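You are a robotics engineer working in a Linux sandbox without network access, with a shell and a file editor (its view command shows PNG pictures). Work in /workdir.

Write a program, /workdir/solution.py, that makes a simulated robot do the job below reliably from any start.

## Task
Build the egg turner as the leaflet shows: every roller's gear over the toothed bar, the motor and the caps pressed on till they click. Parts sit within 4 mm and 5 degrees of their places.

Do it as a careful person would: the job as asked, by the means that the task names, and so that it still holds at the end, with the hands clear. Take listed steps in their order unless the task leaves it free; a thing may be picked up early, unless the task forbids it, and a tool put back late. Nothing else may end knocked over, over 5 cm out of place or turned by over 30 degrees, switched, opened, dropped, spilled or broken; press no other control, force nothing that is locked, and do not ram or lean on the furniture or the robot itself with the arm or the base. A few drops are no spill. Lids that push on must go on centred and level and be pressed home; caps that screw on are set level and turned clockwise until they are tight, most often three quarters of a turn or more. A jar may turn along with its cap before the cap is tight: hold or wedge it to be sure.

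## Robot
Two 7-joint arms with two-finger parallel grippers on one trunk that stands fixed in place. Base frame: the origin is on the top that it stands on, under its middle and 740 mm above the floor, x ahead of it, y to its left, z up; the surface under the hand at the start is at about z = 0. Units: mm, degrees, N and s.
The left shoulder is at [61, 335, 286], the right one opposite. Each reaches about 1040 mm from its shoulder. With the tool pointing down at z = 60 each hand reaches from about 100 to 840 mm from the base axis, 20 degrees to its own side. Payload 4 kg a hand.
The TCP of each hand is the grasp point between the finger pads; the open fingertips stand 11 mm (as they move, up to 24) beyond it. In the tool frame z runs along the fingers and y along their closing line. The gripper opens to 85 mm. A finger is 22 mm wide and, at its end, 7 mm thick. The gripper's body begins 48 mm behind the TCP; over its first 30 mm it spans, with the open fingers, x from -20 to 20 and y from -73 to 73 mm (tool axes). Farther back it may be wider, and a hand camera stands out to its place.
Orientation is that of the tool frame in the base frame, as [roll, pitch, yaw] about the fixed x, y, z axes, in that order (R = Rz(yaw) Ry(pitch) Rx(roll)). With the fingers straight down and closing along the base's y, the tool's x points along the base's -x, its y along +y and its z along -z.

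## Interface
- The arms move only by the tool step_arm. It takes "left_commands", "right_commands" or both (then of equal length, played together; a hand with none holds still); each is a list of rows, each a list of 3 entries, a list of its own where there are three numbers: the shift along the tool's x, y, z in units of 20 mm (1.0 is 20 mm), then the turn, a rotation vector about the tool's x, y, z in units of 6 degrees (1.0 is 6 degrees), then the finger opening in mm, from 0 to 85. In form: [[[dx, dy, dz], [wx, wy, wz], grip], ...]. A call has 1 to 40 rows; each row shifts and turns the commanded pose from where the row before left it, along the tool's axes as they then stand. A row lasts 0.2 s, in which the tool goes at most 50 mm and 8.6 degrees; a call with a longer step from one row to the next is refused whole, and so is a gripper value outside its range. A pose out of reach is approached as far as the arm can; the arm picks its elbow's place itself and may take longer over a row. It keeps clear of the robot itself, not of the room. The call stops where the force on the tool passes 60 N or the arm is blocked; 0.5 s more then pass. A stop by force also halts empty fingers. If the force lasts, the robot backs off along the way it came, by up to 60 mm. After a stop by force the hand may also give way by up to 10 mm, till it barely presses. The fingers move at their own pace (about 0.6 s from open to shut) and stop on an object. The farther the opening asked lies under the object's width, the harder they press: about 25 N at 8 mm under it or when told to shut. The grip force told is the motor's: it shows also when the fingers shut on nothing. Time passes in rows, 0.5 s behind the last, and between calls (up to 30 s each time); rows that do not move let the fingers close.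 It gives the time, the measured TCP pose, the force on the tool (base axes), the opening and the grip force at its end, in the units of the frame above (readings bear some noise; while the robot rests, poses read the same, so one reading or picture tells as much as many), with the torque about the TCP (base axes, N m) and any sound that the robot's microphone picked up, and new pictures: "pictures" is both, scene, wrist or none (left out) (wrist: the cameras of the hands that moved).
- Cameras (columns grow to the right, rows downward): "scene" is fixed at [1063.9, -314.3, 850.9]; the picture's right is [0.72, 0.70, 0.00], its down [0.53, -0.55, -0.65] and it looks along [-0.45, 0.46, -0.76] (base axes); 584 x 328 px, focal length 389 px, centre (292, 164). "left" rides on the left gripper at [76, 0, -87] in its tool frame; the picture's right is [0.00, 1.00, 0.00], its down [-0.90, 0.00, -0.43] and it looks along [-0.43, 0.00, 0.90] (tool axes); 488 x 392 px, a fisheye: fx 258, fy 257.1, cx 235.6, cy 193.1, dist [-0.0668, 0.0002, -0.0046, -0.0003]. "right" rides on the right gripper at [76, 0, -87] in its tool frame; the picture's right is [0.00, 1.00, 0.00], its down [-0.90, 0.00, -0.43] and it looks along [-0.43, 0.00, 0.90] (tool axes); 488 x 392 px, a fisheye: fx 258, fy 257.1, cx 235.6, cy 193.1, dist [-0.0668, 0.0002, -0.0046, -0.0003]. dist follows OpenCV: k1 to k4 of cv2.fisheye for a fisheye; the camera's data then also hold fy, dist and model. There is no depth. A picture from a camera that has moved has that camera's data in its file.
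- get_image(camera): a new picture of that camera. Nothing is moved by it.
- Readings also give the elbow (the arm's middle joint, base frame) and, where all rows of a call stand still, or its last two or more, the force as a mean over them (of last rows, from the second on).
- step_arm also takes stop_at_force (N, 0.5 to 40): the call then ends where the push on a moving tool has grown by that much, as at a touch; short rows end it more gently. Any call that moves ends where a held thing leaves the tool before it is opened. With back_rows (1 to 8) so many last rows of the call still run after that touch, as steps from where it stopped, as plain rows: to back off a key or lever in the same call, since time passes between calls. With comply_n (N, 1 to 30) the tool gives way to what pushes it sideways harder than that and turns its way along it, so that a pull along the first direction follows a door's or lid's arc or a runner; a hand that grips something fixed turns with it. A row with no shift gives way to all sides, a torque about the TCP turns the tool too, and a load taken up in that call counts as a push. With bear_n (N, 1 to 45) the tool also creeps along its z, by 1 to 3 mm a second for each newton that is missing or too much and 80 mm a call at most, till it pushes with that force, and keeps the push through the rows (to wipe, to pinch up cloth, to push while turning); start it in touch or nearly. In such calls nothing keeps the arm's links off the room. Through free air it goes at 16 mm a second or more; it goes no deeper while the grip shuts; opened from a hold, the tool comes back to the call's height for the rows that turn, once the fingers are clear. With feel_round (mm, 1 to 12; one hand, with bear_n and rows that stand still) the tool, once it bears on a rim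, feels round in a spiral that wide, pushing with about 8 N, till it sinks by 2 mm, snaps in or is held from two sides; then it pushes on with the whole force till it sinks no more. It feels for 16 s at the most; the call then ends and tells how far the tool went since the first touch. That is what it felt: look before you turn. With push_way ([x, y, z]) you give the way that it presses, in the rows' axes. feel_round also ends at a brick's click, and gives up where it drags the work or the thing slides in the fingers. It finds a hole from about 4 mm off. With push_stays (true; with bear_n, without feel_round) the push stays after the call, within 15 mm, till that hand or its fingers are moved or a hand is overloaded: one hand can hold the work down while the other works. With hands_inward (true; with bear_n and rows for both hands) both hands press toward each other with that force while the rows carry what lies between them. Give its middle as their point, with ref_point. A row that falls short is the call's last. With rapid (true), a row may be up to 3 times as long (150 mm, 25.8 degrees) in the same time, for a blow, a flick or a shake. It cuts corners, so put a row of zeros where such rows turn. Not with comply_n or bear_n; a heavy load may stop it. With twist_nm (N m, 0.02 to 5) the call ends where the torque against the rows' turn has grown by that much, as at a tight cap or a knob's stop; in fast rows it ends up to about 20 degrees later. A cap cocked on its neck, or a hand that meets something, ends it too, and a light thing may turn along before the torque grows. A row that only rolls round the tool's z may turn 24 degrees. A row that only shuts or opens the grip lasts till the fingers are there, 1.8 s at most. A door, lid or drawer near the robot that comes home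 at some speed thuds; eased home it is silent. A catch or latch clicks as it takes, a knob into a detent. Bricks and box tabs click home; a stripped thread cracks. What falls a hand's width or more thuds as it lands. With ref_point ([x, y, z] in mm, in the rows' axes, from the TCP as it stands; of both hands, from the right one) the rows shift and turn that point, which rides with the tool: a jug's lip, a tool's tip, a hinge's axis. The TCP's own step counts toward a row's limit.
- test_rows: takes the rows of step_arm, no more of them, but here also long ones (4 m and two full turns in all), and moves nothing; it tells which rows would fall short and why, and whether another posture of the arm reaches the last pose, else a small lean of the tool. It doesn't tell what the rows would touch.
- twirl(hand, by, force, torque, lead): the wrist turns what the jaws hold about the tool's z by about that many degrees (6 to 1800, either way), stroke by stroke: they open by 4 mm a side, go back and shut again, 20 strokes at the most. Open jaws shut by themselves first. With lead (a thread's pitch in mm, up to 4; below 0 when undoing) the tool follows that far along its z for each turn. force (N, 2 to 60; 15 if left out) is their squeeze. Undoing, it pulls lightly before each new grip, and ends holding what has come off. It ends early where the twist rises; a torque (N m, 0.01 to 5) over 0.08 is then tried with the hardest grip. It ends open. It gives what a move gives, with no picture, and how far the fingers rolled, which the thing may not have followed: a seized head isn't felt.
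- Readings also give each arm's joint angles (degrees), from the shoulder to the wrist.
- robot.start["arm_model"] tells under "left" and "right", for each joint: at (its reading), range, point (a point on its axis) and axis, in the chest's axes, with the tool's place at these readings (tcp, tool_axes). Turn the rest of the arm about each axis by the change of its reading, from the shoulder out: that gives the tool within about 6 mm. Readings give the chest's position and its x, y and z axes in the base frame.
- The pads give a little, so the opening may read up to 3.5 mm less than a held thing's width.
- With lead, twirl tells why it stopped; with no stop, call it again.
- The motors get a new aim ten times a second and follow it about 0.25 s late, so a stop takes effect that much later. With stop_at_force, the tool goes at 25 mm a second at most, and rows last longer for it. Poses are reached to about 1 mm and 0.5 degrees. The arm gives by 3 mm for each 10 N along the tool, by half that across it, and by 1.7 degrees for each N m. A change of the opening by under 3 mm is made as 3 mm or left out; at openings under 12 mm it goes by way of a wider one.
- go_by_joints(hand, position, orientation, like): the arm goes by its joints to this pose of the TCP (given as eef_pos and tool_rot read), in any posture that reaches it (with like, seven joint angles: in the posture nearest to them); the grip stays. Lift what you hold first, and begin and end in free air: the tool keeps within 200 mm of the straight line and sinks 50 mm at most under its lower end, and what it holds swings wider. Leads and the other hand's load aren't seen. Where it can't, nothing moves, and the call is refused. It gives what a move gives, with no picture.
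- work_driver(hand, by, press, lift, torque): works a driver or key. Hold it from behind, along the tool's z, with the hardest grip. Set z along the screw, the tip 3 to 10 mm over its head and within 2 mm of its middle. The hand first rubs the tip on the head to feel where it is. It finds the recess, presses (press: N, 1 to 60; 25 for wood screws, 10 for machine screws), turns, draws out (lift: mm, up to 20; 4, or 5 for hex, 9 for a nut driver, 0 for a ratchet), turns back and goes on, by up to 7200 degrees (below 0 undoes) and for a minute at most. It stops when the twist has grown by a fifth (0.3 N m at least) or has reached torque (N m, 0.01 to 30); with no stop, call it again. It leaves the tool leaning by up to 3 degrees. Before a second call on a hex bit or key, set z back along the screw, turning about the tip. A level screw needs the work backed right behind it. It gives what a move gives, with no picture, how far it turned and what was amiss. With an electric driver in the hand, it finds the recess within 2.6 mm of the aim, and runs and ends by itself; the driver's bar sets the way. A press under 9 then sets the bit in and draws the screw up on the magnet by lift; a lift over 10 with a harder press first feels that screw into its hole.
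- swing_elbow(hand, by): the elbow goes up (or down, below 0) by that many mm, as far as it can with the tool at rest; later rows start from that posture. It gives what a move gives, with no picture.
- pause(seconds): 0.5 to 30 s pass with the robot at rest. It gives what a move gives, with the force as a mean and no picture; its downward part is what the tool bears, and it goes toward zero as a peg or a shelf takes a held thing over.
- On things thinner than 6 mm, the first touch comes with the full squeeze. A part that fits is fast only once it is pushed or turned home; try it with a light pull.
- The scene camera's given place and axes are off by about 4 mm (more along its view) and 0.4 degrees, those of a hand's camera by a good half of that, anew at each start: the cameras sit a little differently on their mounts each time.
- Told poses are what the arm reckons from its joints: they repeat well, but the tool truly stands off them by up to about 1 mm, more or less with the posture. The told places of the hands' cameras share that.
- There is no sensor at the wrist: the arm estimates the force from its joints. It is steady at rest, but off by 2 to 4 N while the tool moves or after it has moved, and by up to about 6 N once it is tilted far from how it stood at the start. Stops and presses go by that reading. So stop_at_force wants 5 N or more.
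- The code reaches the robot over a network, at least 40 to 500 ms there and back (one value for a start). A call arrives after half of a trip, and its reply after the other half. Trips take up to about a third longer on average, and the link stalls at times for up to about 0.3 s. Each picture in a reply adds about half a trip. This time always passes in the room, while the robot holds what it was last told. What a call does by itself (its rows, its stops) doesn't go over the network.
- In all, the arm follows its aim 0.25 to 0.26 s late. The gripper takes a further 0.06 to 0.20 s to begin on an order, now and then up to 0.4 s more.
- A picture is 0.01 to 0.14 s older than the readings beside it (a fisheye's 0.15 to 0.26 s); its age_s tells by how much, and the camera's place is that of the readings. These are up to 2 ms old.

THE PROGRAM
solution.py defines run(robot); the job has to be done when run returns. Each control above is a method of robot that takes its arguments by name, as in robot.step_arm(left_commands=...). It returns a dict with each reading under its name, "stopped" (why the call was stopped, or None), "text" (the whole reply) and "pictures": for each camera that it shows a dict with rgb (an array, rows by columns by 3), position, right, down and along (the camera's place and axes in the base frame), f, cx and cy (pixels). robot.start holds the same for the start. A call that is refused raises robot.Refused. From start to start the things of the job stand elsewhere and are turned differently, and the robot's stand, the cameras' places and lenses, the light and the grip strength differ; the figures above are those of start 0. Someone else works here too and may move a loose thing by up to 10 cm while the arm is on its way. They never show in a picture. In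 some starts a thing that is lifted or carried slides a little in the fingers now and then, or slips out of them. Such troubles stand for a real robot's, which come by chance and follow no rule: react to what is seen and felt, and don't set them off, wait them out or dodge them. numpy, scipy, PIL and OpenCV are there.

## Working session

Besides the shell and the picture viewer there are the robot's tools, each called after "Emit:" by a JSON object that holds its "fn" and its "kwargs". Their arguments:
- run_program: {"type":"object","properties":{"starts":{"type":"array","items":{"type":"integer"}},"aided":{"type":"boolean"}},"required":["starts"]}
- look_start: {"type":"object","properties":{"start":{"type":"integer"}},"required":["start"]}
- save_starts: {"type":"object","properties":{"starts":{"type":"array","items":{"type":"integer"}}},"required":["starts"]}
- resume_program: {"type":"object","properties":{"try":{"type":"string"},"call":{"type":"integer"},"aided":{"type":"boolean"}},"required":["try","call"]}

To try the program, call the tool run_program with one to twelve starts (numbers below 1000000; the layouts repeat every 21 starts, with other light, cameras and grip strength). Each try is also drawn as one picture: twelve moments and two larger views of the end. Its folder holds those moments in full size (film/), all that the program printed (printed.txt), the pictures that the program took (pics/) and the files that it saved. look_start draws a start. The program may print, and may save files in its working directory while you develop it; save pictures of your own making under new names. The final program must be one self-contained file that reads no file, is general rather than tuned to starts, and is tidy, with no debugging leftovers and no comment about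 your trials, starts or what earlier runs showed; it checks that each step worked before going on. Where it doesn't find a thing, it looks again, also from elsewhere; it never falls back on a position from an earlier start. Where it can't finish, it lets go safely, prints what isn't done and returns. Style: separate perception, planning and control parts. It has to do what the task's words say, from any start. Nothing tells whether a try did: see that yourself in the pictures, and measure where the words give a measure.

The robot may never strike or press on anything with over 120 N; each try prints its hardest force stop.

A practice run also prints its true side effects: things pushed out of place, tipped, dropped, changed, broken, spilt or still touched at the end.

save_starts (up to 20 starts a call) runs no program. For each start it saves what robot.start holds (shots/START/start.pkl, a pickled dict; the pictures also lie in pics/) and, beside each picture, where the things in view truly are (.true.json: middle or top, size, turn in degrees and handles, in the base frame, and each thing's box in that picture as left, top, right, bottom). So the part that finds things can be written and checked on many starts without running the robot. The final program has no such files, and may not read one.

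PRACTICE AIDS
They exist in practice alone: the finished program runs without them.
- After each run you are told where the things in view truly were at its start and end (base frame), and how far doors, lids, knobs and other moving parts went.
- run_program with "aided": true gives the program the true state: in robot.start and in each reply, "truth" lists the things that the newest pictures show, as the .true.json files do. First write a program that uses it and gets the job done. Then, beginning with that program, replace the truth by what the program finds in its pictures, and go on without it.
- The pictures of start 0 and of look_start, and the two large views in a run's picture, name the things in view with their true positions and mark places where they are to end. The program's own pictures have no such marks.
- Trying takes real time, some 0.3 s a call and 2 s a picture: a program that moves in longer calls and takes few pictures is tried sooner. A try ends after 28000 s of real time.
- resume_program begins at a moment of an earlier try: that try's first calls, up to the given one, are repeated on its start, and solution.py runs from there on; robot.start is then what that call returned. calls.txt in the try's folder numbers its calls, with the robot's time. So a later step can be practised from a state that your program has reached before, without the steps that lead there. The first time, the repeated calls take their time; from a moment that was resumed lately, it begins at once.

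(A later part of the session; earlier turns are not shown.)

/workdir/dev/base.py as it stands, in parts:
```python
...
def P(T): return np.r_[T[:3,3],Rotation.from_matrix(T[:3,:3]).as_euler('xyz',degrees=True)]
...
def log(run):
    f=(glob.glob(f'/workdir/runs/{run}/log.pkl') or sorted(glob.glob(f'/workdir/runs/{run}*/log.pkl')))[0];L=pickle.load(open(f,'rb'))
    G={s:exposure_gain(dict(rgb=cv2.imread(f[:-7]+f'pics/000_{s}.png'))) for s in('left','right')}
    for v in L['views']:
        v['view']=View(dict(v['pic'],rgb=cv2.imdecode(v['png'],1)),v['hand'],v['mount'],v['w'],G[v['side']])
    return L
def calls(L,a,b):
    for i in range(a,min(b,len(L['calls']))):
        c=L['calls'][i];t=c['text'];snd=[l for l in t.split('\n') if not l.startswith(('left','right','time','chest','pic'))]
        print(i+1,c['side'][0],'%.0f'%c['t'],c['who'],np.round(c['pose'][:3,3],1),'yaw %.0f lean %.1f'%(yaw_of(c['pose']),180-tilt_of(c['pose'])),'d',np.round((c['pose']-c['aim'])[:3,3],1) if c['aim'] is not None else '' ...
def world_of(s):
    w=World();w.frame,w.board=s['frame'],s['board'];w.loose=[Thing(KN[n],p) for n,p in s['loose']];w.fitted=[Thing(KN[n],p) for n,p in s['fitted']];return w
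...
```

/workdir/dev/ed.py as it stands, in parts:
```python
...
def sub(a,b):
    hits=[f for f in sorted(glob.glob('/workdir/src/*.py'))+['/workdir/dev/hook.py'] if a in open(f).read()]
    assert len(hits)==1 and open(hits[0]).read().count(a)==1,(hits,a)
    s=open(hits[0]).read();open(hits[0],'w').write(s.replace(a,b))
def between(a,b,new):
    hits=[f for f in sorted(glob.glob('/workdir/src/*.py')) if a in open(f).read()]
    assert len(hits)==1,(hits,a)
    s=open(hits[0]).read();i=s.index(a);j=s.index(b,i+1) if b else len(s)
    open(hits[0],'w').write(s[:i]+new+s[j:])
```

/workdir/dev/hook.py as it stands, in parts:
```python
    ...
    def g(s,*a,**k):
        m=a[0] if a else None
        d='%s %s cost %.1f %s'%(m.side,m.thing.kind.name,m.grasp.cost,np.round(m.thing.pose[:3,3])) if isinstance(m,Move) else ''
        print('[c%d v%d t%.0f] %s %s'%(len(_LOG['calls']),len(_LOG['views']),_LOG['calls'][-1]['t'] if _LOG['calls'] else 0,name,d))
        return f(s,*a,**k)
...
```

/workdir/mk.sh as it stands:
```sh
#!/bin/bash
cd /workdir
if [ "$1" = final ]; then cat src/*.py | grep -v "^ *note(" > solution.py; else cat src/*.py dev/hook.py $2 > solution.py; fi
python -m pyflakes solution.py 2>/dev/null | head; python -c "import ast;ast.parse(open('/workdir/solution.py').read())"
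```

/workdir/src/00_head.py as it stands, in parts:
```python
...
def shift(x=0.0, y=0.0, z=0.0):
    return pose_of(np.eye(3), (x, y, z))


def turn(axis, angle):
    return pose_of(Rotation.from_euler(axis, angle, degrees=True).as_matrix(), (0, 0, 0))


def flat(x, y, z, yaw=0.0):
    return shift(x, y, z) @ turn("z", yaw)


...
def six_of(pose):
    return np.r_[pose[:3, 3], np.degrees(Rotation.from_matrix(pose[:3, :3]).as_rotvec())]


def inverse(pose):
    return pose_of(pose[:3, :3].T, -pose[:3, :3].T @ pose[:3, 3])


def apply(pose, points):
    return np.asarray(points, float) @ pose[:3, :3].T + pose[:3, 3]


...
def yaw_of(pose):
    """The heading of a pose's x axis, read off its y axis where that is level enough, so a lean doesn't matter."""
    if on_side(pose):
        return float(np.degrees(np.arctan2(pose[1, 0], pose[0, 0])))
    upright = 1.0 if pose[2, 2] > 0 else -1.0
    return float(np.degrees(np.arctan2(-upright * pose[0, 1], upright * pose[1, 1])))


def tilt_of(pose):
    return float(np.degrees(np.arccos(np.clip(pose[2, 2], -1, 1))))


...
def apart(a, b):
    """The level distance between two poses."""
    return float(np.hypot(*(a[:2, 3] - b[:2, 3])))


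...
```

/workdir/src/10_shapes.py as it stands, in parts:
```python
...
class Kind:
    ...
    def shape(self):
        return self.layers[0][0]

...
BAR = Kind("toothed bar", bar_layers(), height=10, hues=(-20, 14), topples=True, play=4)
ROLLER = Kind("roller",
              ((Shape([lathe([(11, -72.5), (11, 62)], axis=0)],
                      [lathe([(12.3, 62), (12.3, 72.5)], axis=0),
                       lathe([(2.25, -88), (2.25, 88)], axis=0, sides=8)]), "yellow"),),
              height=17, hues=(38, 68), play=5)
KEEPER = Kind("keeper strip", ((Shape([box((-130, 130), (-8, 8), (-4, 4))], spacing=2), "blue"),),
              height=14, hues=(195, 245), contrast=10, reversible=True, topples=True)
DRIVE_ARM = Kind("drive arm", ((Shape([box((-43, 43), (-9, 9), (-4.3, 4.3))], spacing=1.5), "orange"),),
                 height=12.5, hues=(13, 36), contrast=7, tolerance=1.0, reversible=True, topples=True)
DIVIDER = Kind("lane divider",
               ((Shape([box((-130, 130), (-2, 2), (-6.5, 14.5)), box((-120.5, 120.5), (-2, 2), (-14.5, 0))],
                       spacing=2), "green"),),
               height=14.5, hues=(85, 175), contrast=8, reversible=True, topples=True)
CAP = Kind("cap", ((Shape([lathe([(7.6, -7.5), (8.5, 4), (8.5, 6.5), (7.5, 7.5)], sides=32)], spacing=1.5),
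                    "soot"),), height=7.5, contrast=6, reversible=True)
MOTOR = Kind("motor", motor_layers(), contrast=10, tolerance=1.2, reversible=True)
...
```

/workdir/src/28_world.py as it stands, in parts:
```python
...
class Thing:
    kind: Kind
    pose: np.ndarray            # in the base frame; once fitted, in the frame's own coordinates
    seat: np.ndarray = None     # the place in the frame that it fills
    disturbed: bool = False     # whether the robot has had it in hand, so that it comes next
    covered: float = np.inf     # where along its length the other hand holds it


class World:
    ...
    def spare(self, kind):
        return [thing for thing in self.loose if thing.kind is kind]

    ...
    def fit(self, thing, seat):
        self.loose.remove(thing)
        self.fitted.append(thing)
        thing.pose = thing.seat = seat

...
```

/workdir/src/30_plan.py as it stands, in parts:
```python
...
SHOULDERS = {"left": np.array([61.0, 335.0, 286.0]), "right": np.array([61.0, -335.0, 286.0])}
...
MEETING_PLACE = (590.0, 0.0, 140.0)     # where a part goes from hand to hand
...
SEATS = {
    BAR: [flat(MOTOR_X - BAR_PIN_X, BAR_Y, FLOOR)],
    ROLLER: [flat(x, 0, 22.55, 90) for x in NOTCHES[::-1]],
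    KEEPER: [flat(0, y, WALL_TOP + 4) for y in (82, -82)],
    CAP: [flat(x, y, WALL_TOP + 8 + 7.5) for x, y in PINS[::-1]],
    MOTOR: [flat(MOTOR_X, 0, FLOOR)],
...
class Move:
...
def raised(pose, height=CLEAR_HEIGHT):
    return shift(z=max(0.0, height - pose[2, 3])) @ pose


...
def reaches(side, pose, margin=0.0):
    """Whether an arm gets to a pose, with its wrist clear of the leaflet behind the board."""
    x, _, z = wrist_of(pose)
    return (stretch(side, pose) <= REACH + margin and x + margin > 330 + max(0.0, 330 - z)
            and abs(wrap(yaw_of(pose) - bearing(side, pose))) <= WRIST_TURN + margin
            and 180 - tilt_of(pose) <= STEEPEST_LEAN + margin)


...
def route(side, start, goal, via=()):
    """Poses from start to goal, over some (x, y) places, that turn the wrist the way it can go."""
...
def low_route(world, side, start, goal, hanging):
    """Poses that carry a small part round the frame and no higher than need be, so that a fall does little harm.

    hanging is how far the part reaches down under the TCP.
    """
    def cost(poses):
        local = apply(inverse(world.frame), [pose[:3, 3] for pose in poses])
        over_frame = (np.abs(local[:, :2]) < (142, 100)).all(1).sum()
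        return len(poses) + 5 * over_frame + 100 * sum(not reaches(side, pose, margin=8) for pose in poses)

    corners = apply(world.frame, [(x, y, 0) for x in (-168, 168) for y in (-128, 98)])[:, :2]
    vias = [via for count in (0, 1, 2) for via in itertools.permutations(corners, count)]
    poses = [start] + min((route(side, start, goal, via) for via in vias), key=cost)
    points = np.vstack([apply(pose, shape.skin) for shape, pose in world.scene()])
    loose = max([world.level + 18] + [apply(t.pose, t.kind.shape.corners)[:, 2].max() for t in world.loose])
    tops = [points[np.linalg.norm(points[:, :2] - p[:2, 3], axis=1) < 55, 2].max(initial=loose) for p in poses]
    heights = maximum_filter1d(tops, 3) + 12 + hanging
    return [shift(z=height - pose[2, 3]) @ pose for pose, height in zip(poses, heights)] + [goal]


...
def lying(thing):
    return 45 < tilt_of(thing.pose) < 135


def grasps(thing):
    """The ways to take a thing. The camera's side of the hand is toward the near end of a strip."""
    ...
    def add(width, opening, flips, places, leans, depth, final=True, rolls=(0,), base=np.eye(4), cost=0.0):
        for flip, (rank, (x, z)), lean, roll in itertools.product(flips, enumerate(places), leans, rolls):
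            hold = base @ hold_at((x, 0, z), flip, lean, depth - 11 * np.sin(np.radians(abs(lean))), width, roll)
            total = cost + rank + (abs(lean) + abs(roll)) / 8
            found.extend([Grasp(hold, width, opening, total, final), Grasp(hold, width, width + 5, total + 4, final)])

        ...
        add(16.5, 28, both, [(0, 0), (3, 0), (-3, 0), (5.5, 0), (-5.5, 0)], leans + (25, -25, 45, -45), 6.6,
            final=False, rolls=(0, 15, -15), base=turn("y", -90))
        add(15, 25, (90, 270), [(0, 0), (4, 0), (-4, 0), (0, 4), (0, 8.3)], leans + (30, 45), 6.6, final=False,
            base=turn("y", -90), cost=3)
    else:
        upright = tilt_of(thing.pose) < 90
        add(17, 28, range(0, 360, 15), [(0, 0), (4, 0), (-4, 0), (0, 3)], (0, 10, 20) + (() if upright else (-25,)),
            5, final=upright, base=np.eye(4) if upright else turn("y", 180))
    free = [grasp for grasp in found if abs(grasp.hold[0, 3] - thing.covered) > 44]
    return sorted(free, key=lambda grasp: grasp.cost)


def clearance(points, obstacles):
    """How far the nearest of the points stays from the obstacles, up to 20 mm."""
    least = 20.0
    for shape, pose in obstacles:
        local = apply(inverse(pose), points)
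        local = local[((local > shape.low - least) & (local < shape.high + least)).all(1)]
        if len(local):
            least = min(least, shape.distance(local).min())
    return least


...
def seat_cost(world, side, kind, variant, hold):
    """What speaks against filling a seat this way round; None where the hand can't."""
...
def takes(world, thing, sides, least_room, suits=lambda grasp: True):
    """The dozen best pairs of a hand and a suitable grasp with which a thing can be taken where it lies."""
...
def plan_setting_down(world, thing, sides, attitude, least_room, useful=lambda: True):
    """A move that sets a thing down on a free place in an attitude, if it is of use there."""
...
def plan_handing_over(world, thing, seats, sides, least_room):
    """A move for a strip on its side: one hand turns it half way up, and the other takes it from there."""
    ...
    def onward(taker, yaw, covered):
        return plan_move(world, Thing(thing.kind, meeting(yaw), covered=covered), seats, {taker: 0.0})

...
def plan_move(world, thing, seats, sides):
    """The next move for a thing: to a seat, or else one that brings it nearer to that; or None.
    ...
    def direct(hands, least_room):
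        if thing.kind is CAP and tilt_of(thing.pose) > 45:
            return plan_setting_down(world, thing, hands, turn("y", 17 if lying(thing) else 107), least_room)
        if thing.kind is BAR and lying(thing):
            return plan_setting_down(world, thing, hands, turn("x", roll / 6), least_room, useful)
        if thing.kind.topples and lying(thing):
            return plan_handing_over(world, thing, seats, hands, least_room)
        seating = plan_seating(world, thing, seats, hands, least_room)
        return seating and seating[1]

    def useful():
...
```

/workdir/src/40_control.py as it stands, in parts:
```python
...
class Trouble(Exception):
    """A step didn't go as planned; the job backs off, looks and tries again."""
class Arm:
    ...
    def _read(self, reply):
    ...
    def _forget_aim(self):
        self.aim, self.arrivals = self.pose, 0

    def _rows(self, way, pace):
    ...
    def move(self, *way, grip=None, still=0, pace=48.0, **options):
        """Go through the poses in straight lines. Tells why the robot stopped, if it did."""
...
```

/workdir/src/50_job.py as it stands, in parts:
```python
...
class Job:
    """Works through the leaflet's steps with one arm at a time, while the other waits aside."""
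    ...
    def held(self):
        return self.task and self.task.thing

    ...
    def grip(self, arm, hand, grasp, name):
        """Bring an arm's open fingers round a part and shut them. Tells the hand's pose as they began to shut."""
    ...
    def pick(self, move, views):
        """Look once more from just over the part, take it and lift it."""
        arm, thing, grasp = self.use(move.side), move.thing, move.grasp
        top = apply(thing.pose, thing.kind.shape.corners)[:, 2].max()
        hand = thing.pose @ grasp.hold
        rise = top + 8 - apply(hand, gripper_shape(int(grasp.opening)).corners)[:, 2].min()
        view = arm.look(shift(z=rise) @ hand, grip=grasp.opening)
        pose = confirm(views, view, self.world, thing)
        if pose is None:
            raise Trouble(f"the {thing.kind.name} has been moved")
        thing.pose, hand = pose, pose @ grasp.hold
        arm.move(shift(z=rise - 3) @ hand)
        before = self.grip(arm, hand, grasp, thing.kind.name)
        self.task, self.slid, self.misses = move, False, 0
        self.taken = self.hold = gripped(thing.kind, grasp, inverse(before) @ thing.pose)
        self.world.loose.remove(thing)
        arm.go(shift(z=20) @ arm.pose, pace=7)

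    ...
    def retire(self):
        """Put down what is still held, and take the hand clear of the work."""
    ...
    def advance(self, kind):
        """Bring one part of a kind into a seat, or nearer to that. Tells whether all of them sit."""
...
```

View /workdir/v/a.png

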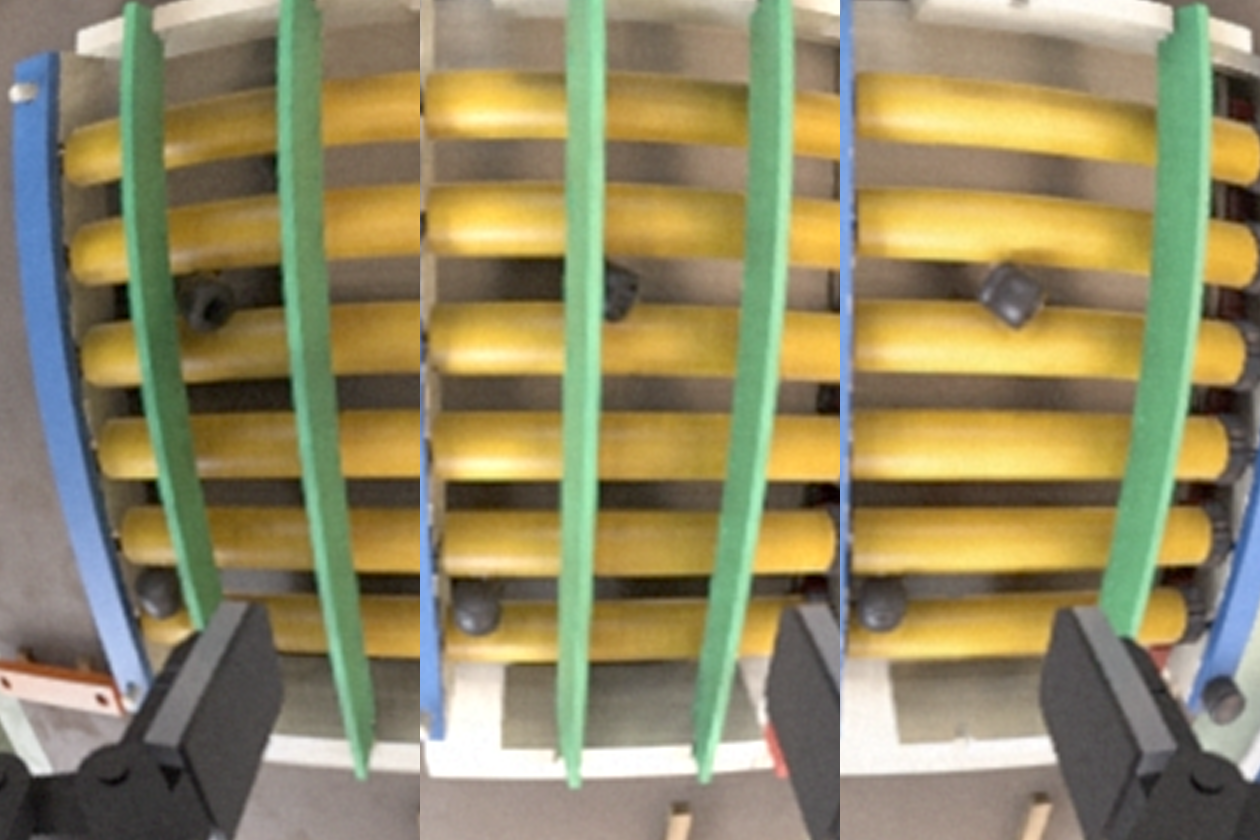

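```bash
cd /workdir/dev; cat > e.py <<'E'
from ed import *
between('''    side_up = turn("x", -np.copysign(90, thing.pose[2, 1]))
''','''    elif kind is BAR:
        add(11, 26, [180]''','''    if kind.topples and lying(thing):
        up = np.sign(thing.pose[2, 1])
        length, thickness, width = np.ptp(kind.body, axis=0)
        along = min(45, length / 2 - 14)
        for depth in (thickness / 2 + 3, thickness / 2 - 0.7):
            add(width, width + 12, both, [(along, 0), (-along, 0)], leans, depth, final=False,
                base=shift(*kind.middle) @ turn("x", -90 * up), cost=-depth)
        for flip in (90, -90) if kind is BAR else ():
            add(24, 34, [flip], [(0, 0)], np.sign(flip) * up * np.array([35, 25, 45]), 4, final=False,
                base=shift(126.5, 0, 14) @ turn("x", -90 * up))
''')
E
cat ed.py; grep -n "side_up" ../src/*.py
```

```text
import glob
def sub(a,b):
    hits=[f for f in sorted(glob.glob('/workdir/src/*.py'))+['/workdir/dev/hook.py'] if a in open(f).read()]
    assert len(hits)==1 and open(hits[0]).read().count(a)==1,(hits,a)
    s=open(hits[0]).read();open(hits[0],'w').write(s.replace(a,b))
def between(a,b,new):
    hits=[f for f in sorted(glob.glob('/workdir/src/*.py')) if a in open(f).read()]
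    assert len(hits)==1,(hits,a)
    s=open(hits[0]).read();i=s.index(a);j=s.index(b,i+1) if b else len(s)
    open(hits[0],'w').write(s[:i]+new+s[j:])
../src/30_plan.py:172:    side_up = turn("x", -np.copysign(90, thing.pose[2, 1]))
../src/30_plan.py:175:            base=shift(126.5, 0, 14) @ side_up)
../src/30_plan.py:180:            add(width, width + 12, both, [(along, 0), (-along, 0)], leans, depth, final=False, base=side_up,
```

```bash
cd /workdir/dev; cat > e.py <<'E'
from ed import *
between('''    side_up = turn("x", -np.copysign(90, thing.pose[2, 1]))
''','''    elif kind is BAR:
        add(11, 26, [180]''','''    if kind.topples and lying(thing):
        quarter = np.copysign(90, thing.pose[2, 1])
        length, thickness, width = np.ptp(kind.body, axis=0)
        along = min(45, length / 2 - 14)
        for depth in (thickness / 2 + 3, thickness / 2 - 0.7):
            add(width, width + 12, both, [(along, 0), (-along, 0)], leans, depth, final=False,
                base=shift(*kind.middle) @ turn("x", -quarter), cost=-depth)
        for way in (1, -1) if kind is BAR else ():
            add(24, 34, [way * quarter], [(0, 0)], (30 * way, 38 * way, 45 * way), 4, final=False,
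                base=shift(126.5, 0, 14) @ turn("x", -quarter))
''')
between('''    free = [grasp for grasp in found if''','''def clearance''','''    free = [grasp for grasp in found if abs(grasp.hold[0, 3] - thing.covered) > 44
            and all(np.linalg.norm(six_of(inverse(hand) @ thing.pose @ grasp.hold)) > 7 for hand in thing.tried)]
    return sorted(free, key=lambda grasp: grasp.cost)


''')
sub('''    covered: float = np.inf     # where along its length the other hand holds it
''','''    covered: float = np.inf     # where along its length the other hand holds it
    tried: tuple = ()           # poses in which a hand has failed to take it
''')
sub('''        before = self.grip(arm, hand, grasp, thing.kind.name)
        self.task, self.slid, self.misses = move, False, 0
''','''        thing.tried += (hand,)
        before = self.grip(arm, hand, grasp, thing.kind.name)
        self.task, self.slid, self.misses, thing.tried = move, False, 0, ()
''')
sub('''    poses = [start] + min((route''','''    poses = [start, start] + min((route''')
sub('''        if thing.kind is BAR and lying(thing):
            return plan_setting_down(world, thing, hands, turn("x", roll / 6), least_room, useful)
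        if thing.kind.topples and lying(thing):
            return plan_handing_over(world, thing, seats, hands, least_room)
''','''        if thing.kind.topples and lying(thing):
            tipping = thing.kind is BAR and plan_setting_down(world, thing, hands, turn("x", roll / 6), least_room,
                                                              useful)
            return tipping or plan_handing_over(world, thing, seats, hands, least_room)
''')
E
python e.py; cat > t.py <<'E'
from base import *
for r in ('021_start2005','021_start2029','021_start105','020_start105','020_start108','020_start111','020_start2005','020_start2057','020_start2029'):
    L=log(r);seen=[]
    for i,v in enumerate(L['views']):
        if v['who'][0]!='pick' and not (r<'021' and v['who'][0]=='examine' and i<40): continue
        w=world_of(v['state'])
        for th in w.spare(BAR):
            if not lying(th) or any(apart(th.pose,p)<5 for p in seen): continue
            seen.append(th.pose);t=time.time();S={'left':0.0,'right':1.5}
            m=plan_move(w,th,SEATS[BAR],S);h=plan_handing_over(w,th,SEATS[BAR],S,0.3)
            f=lambda m: m and (m.side,m.grasp.width,round(m.grasp.hold[2,2],2),P(m.goal).round(0),m.onward and (m.onward.side,m.onward.seat is not None))
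            print(r,i,P(th.pose).round(0),f(m),'|',f(h),'%.0fs'%(time.time()-t))
E
python t.py | cut -c1-260
```

```text
021_start2005 22 [591. 328.  31. 105.   3. 160.] ('left', np.float64(7.0), np.float64(-0.0), array([ 700.,   40.,   18.,   90.,    0., -150.]), None) | None 16s
021_start2029 19 [575. 317.  19.  96.  -0. 153.] ('left', 24, np.float64(-0.5), array([582., 380.,  21.,  15.,   0., 180.]), None) | None 2s
021_start2029 27 [583. 314.  20.  93.   2. 160.] ('left', np.float64(7.0), np.float64(-0.0), array([701., 220.,  18.,  90.,   0.,  60.]), None) | None 11s
021_start105 19 [581. 313.  21.  93.   2. 158.] ('left', 24, np.float64(-0.5), array([581., 380.,  22.,  15.,   0., 180.]), None) | None 3s
021_start105 27 [594. 354.  26. 113.  -2. 172.] ('left', np.float64(7.0), np.float64(-0.0), array([671., 240.,  19.,  90.,   0., -60.]), None) | None 32s
```

```bash
cd /workdir/dev; cat > t.py <<'E'
from base import *
L=log('021_start2029');v=L['views'][27];w=world_of(v['state']);th=w.spare(BAR)[0];S={'left':0.0,'right':1.5}
T=takes(w,th,S,0.3);print([(s,g.width,g.hold[0,3].round(),round(g.cost,1)) for s,g in T])
for yaw in (0,180,25,-25,155,-155,45,-45,135,-135):
    M=flat(*MEETING_PLACE,yaw)@turn('x',np.copysign(44,th.pose[2,1]))
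    ok=[(s,g.hold[0,3].round()) for s,g in T if (M@g.hold)[1,2]*SHOULDERS[s][1]<0 and reaches(s,M@g.hold)]
    t2=Thing(BAR,M,covered=45)
    print(yaw,ok[:2],[(g.final,round(yaw_of(M@g.hold)),round(180-tilt_of(M@g.hold)),reaches('right',M@g.hold),seat_cost(w,'right',BAR,SEATS[BAR][0],g.hold)) for g in grasps(t2)[:2]],plan_move(w,t2,SEATS[BAR],{'right':0}) is not None)
E
python t.py | cut -c1-260
```

```text
[('left', np.float64(7.0), np.float64(-48.0), np.float64(-7.2)), ('left', np.float64(7.0), np.float64(-52.0), np.float64(-6.0)), ('left', np.float64(7.0), np.float64(-45.0), np.float64(-4.8)), ('left', np.float64(7.0), np.float64(-41.0), np.float64(-3.6)), ('l
0 [] [(True, 180, 44, False, None), (False, 0, 44, True, None)] False
180 [] [(True, 0, 44, True, None), (False, 180, 44, True, None)] True
25 [('left', np.float64(-48.0)), ('left', np.float64(-52.0))] [(True, -155, 44, False, None), (False, 25, 44, False, None)] False
-25 [] [(True, 155, 44, True, None), (False, -25, 44, True, None)] True
155 [] [(True, -25, 44, False, None), (False, 155, 44, False, None)] False
-155 [] [(True, 25, 44, True, None), (False, -155, 44, False, None)] True
45 [('left', np.float64(-48.0)), ('left', np.float64(-45.0))] [(True, -135, 44, False, None), (False, 45, 44, False, None)] False
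-45 [] [(True, 135, 44, True, None), (False, -45, 44, True, None)] True
135 [] [(True, -45, 44, False, None), (False, 135, 44, False, None)] False
-135 [] [(True, 45, 44, True, None), (False, -135, 44, False, None)] True
```

```bash
cd /workdir/dev; cat > e.py <<'E'
from ed import *
sub('''        if thing.kind.topples and lying(thing):
            tipping = thing.kind is BAR and plan_setting_down(world, thing, hands, turn("x", roll / 6), least_room,
                                                              useful)
            return tipping or plan_handing_over(world, thing, seats, hands, least_room)
''','''        if thing.kind is BAR and lying(thing):
            return plan_setting_down(world, thing, hands, turn("x", roll / 6), least_room, useful)
        if thing.kind.topples and lying(thing):
            return plan_handing_over(world, thing, seats, hands, least_room)
''')
sub('(30 * way, 38 * way, 45 * way)','(25 * way, 35 * way, 45 * way)')
E
python e.py
cat > drop_hook.py <<'E'


# ---- dev: drops on purpose, during the first rise ----
_DROP=dict(rng=None,left={})
_CHANCE={BAR:3,ROLLER:2,KEEPER:3,CAP:4,MOTOR:3,DRIVE_ARM:3,DIVIDER:2}
_insert=Job.insert
def _ins(s):
    arm,kind=s.active,s.held.kind
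    if _DROP['rng'] is None: _DROP['rng']=np.random.default_rng(int(abs(arm.robot.start['left_eef_pos'][0])*10+abs(arm.robot.start['right_eef_pos'][1])*1000)+1);_DROP['left']=dict(_CHANCE)
    rng=_DROP['rng']
    if s.misses==0 and not s.slid and _DROP['left'][kind]>0 and (kind not in (ROLLER,CAP) or rng.random()<0.6):
        _DROP['left'][kind]-=1
        hand=s.world.frame@s.task.goal@inverse(s.hold)
        if kind in (CAP,MOTOR):
            lift=shift(z=68-apply(s.task.goal,kind.shape.corners)[:,2].min())
            way=low_route(s.world,arm.side,arm.pose,lift@hand,(lift@hand)[2,3]-s.world.frame[2,3]-68)
        else:
            start,end=raised(arm.pose),raised(hand);way=[start,start]+route(arm.side,start,end)
        rows=arm._rows(way,48)
        k=int(rng.integers(0,4));rows=rows[:k+3]
        for r in rows[k:]: r[2]=min(85,s.task.grasp.width+rng.choice([4,12]))
        arm._read(arm.robot.step_arm(**{arm.side+'_commands':rows}));arm._forget_aim()
        arm.move(grip=min(85,s.task.grasp.width+12),still=2)
        arm.move(grip=0,still=1)
        print('  DROP',kind.name,'row',k,np.round(arm.pose[:3,3]))
        raise Trouble('dropped')
    return _insert(s)
Job.insert=_ins
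TROUBLES_PER_STEP=9
_persist=Job.persist
def _per(s,action,*a):
    try: _persist(s,action,*a)
    except Trouble as t:
        print('GAVE UP',action.__name__,[x.name for x in a])
        if s.task: s.retire()
        if a and a[0] in (BAR,MOTOR):
            th=Thing(a[0],None);s.world.loose=[t for t in s.world.loose if t.kind is not a[0]]+[th];s.world.fit(th,SEATS[a[0]][0])
            _DROP['skip']=True
Job.persist=_per
_cb=Job.centre_bar
Job.centre_bar=lambda s: True if _DROP.get('skip') else _cb(s)
_cc=Job.conclude
Job.conclude=lambda s: s.advance(DIVIDER) if _DROP.get('skip') else _cc(s)
E
cd ..; grep -h "down toothed" runs/01[234]*/printed.txt runs/021*/printed.txt | awk '{$1="";$2="";$3=""}1' | tr '\n' ';' | cut -c1-2200; grep -A6 "down toothed" runs/021_start2029/printed.txt | cut -c1-120
```

```text
   [0.2 0. 0.7] [0.2 1.8 3. ] False;   [0.7 0. 0.6] [1.1 0.9 0.1] True;   [ 0.4 -0.7 1. ] [-0.7 -2.6 2.1] True;   [0.5 0.8 0.4] [-1. 0. 0.9] False;   [-0.1 0.5 0.4] [-0.2 -0.4 4.3] False;   [0.2 0.7 0.7] [-0.2 -1.2 2.8] True;   [-0.3 -0.2 14.4] [0. 1. 3.2] True;   [-0.2 -0.4 1.8] [ 0.3 -0.5 2.4] True;   [ 0.4 -0.3 7.2] [-0.6 0.7 1.3] True;   [ 0.2 -0.1 2.4] [ 0.2 -0.6 2.5] True;   [ 0.6 -0.3 1.3] [-2.2 -0.6 0.6] True;   [ 0.7 -0.2 1.2] [-0.7 -1.2 5. ] False;   [0.1 0.5 0.8] [ 1.4 -1.1 3. ] False;   [ 0.6 -0.1 0.1] [-0.4 -0.2 0.9] False;   [ 1. -0.1 1.6] [-0.4 -1.7 2.2] True;   [0.3 0.4 1.5] [-1.5 0.9 4. ] False;   [ 0.2 -0.8 1.7] [-0.9 0.3 3.3] True;   [ 0.3 -0.4 1.9] [-1.4 -0.4 1.5] True;   [-0.4 -0.5 1. ] [-1.8 -2.8 3. ] False;   [ 0.5 -0.4 0.8] [-0.6 -0.8 3. ] False;   [ 0.5 -0.3 0.3] [0.1 0.1 1.7] False;   [ 0.2 -0.2 0.9] [-1.5 -0.5 2.2] False;   [0.3 0. 0.4] [0.4 2.8 0.7] False;   [-0.2 -0.8 0.4] [ 0.6 -0.3 -0.2] False;   [-0.4 0.3 -0.3] [ 1.5 -0.5 0.2] False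;   [0.3 0.7 0.1] [ 3.2 -0.3 1.3] False;   [ 0.4 0.1 -0.4] [0. 4. 2.6] False;   [ 0.2 -0. 3.8] [ 0.3 -0.6 -2.7] True;   [ 0.5 -0.2 -0.3] [ 0.4 -1.3 1. ] False;   [0.4 0.1 4.5] [-0.4 -0.4 0.2] True;   [ 0.3 -0.6 2.6] [-0.5 -0.9 4.9] False;   [ 0.4 0. -0.1] [-0.4 0. 0.8] False;   [0.1 0.5 1. ] [-0.2 -0.4 6. ] False;   [1. 0.2 6.2] [-1.1 0.6 -0.8] True;   [ 0.2 -0.7 1.7] [-0.8 1.8 6. ] False;   [0.8 0.3 0.9] [-1.6 1. 3.8] False;   [ 0.5 0.3 -0.5] [ 2.3 -1.1 0.5] False;   [ 0.8 -0.4 5.1] [ 0.6 1.4 -0.8] True;   [-0.2 0.8 0.3] [ 1.7 -0.6 -0.7] False;   [ 0.5 0.2 -0.3] [ 0.3 -1. 1.5] False;   [0.6 0.4 1.4] [0.5 0.7 2.2] True;   [0.5 0.5 4.6] [ 0.2 -1.2 1.5] True;
  down toothed bar [0.5 0.5 4.6] [ 0.2 -1.2  1.5] True
Trouble: the toothed bar didn't go down into its place.
[c87 v36 t293] recover 
  check toothed bar 0.98/0.90/177 [ 0.5  1.5 -1. ] [ 0.3  1.5 -1.4]
[c97 v42 t324] pick left roller cost 0.0 [ 555. -136.   25.]
  held 0.98/1.00/98  [ 0.2 -0.1  0.2  0.  -0.5 -0. ]
  down roller [ 0.3  0.7 -0.6] [ 1.7  1.5 -0.2] False
```

```bash
cd /workdir/dev; cat > t.py <<'E'
from base import *
L=log('021_start2029');calls(L,78,90)
for i in (33,34,35,36,37): v=L['views'][i];print(i,v['who'][0],v['call'],[t for t in v['truth'] if 'bar' in t['name']])
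E
python t.py | cut -c1-250; sed -n '/c78 v33/,/c97 v42/p' ../runs/021_start2029/printed.txt | cut -c1-120
```

```text
79 l 272 go<travel [456.4 394.4  95.4] yaw -2 lean 0.1 d [0.1 0.1 0.4] w 25.9 F [-0.7 -0.7  0. ] 
80 l 273 pick<g [457.  394.3  91.9] yaw -1 lean 0.1 d [ 0.3  0.3 -0.2] w 25.9 F [ 0.2 -1.1  0.6] 
81 l 276 feel<grip [456.6 394.   56.7] yaw -1 lean 0.1 d [-0.1 -0.   0.1] w 25.9 F [ 0.7 -0.5  0.9] 
82 l 277 grip<pick [456.7 394.1  56.9] yaw -1 lean 0.1 d [0.1 0.1 0.2] w 11.2 F [ 0.7 -0.5  1. ] 
83 l 279 go<pick [457.  394.6  77.6] yaw -1 lean 0.1 d [0.3 0.5 0.7] w 6.1 F [-0.4 -0.8  0.1] 
84 l 284 go<travel [466.  301.7 115.5] yaw -90 lean 0.1 d [-0.5 -0.3  0.4] w 6.1 F [0.6 0.7 0.4] 
85 l 287 go<look [466.2 302.8 133. ] yaw -90 lean 4.1 d [0.3 0.6 1. ] w 6.1 F [ 0.7 -0.6 -0.9] 
86 l 291 go<lower [462.8 301.5  77.5] yaw -91 lean 3.6 d [-0.1 -0.6  0. ] w 6.1 F [ 0.6 -1.6 -0.4] 
87 l 293 feel<lower [463.4 302.6  72.1] yaw -91 lean 3.6 d [0.5 0.5 9.6] w 6.1 F [ 0.2 -1.2  1.5] stopped in row 5 (left hand): the force on the tool changed by as much as was asked; the commanded pose now lies on the row's line, as far along as the 
88 l 295 let_go<recover [463.4 302.6  72.1] yaw -91 lean 3.6 d [0. 0. 0.] w 25.9 F [ 0.3 -1.1  0.8] 
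89 l 296 let_go<recover [463.  302.5  97.3] yaw -91 lean 3.6 d [-0.4 -0.1  0.2] w 25.9 F [-0.2 -1.4  0.1] 
90 l 298 recover<g [462.4 301.6 112.3] yaw -91 lean 3.6 d [-0.6 -0.9  0. ] w 25.9 F [-0.4 -0.6  0.5] 
33 pick 79 [{'name': 'toothed bar', 'centre': [581.0, 391.0, 41.0], 'size': [277.0, 11.0, 43.0], 'yaw': 179.0, 'tilt': 0, 'foot_top_z': [19.0, 62.0]}]
34 line_up 84 [{'name': 'toothed bar', 'centre': [465.0, 179.0, 79.0], 'size': [277.0, 11.0, 43.0], 'yaw': 90.0, 'tilt': 1, 'foot_top_z': [57.0, 100.0]}]
35 line_up 85 [{'name': 'toothed bar', 'centre': [465.0, 178.0, 105.0], 'size': [277.0, 11.0, 43.0], 'yaw': 90.0, 'tilt': 4, 'foot_top_z': [74.0, 136.0]}]
36 examine 92 [{'name': 'toothed bar', 'centre': [462.0, 177.0, 35.0], 'size': [277.0, 11.0, 43.0], 'yaw': 90.0, 'tilt': 0, 'foot_top_z': [13.0, 56.0]}]
37 examine 93 [{'name': 'toothed bar', 'centre': [462.0, 177.0, 35.0], 'size': [277.0, 11.0, 43.0], 'yaw': 90.0, 'tilt': 0, 'foot_top_z': [13.0, 56.0]}]
[c78 v33 t268] pick left toothed bar cost 0.0 [583. 391.  19.]
  held 1.00/1.00/120 SLID [  3.6   0.3 -25.3  -0.   -3.9   0.1]
  held 1.00/1.00/120  [ 0.1  0.1 -0.1  0.   0.2 -0. ]
  down toothed bar [0.5 0.5 4.6] [ 0.2 -1.2  1.5] True
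Trouble: the toothed bar didn't go down into its place.
[c87 v36 t293] recover 
  check toothed bar 0.98/0.90/177 [ 0.5  1.5 -1. ] [ 0.3  1.5 -1.4]
[c97 v42 t324] pick left roller cost 0.0 [ 555. -136.   25.]
```

```bash
cd /workdir; ./mk.sh dev dev/drop_hook.py
```

```text
(no output)
```

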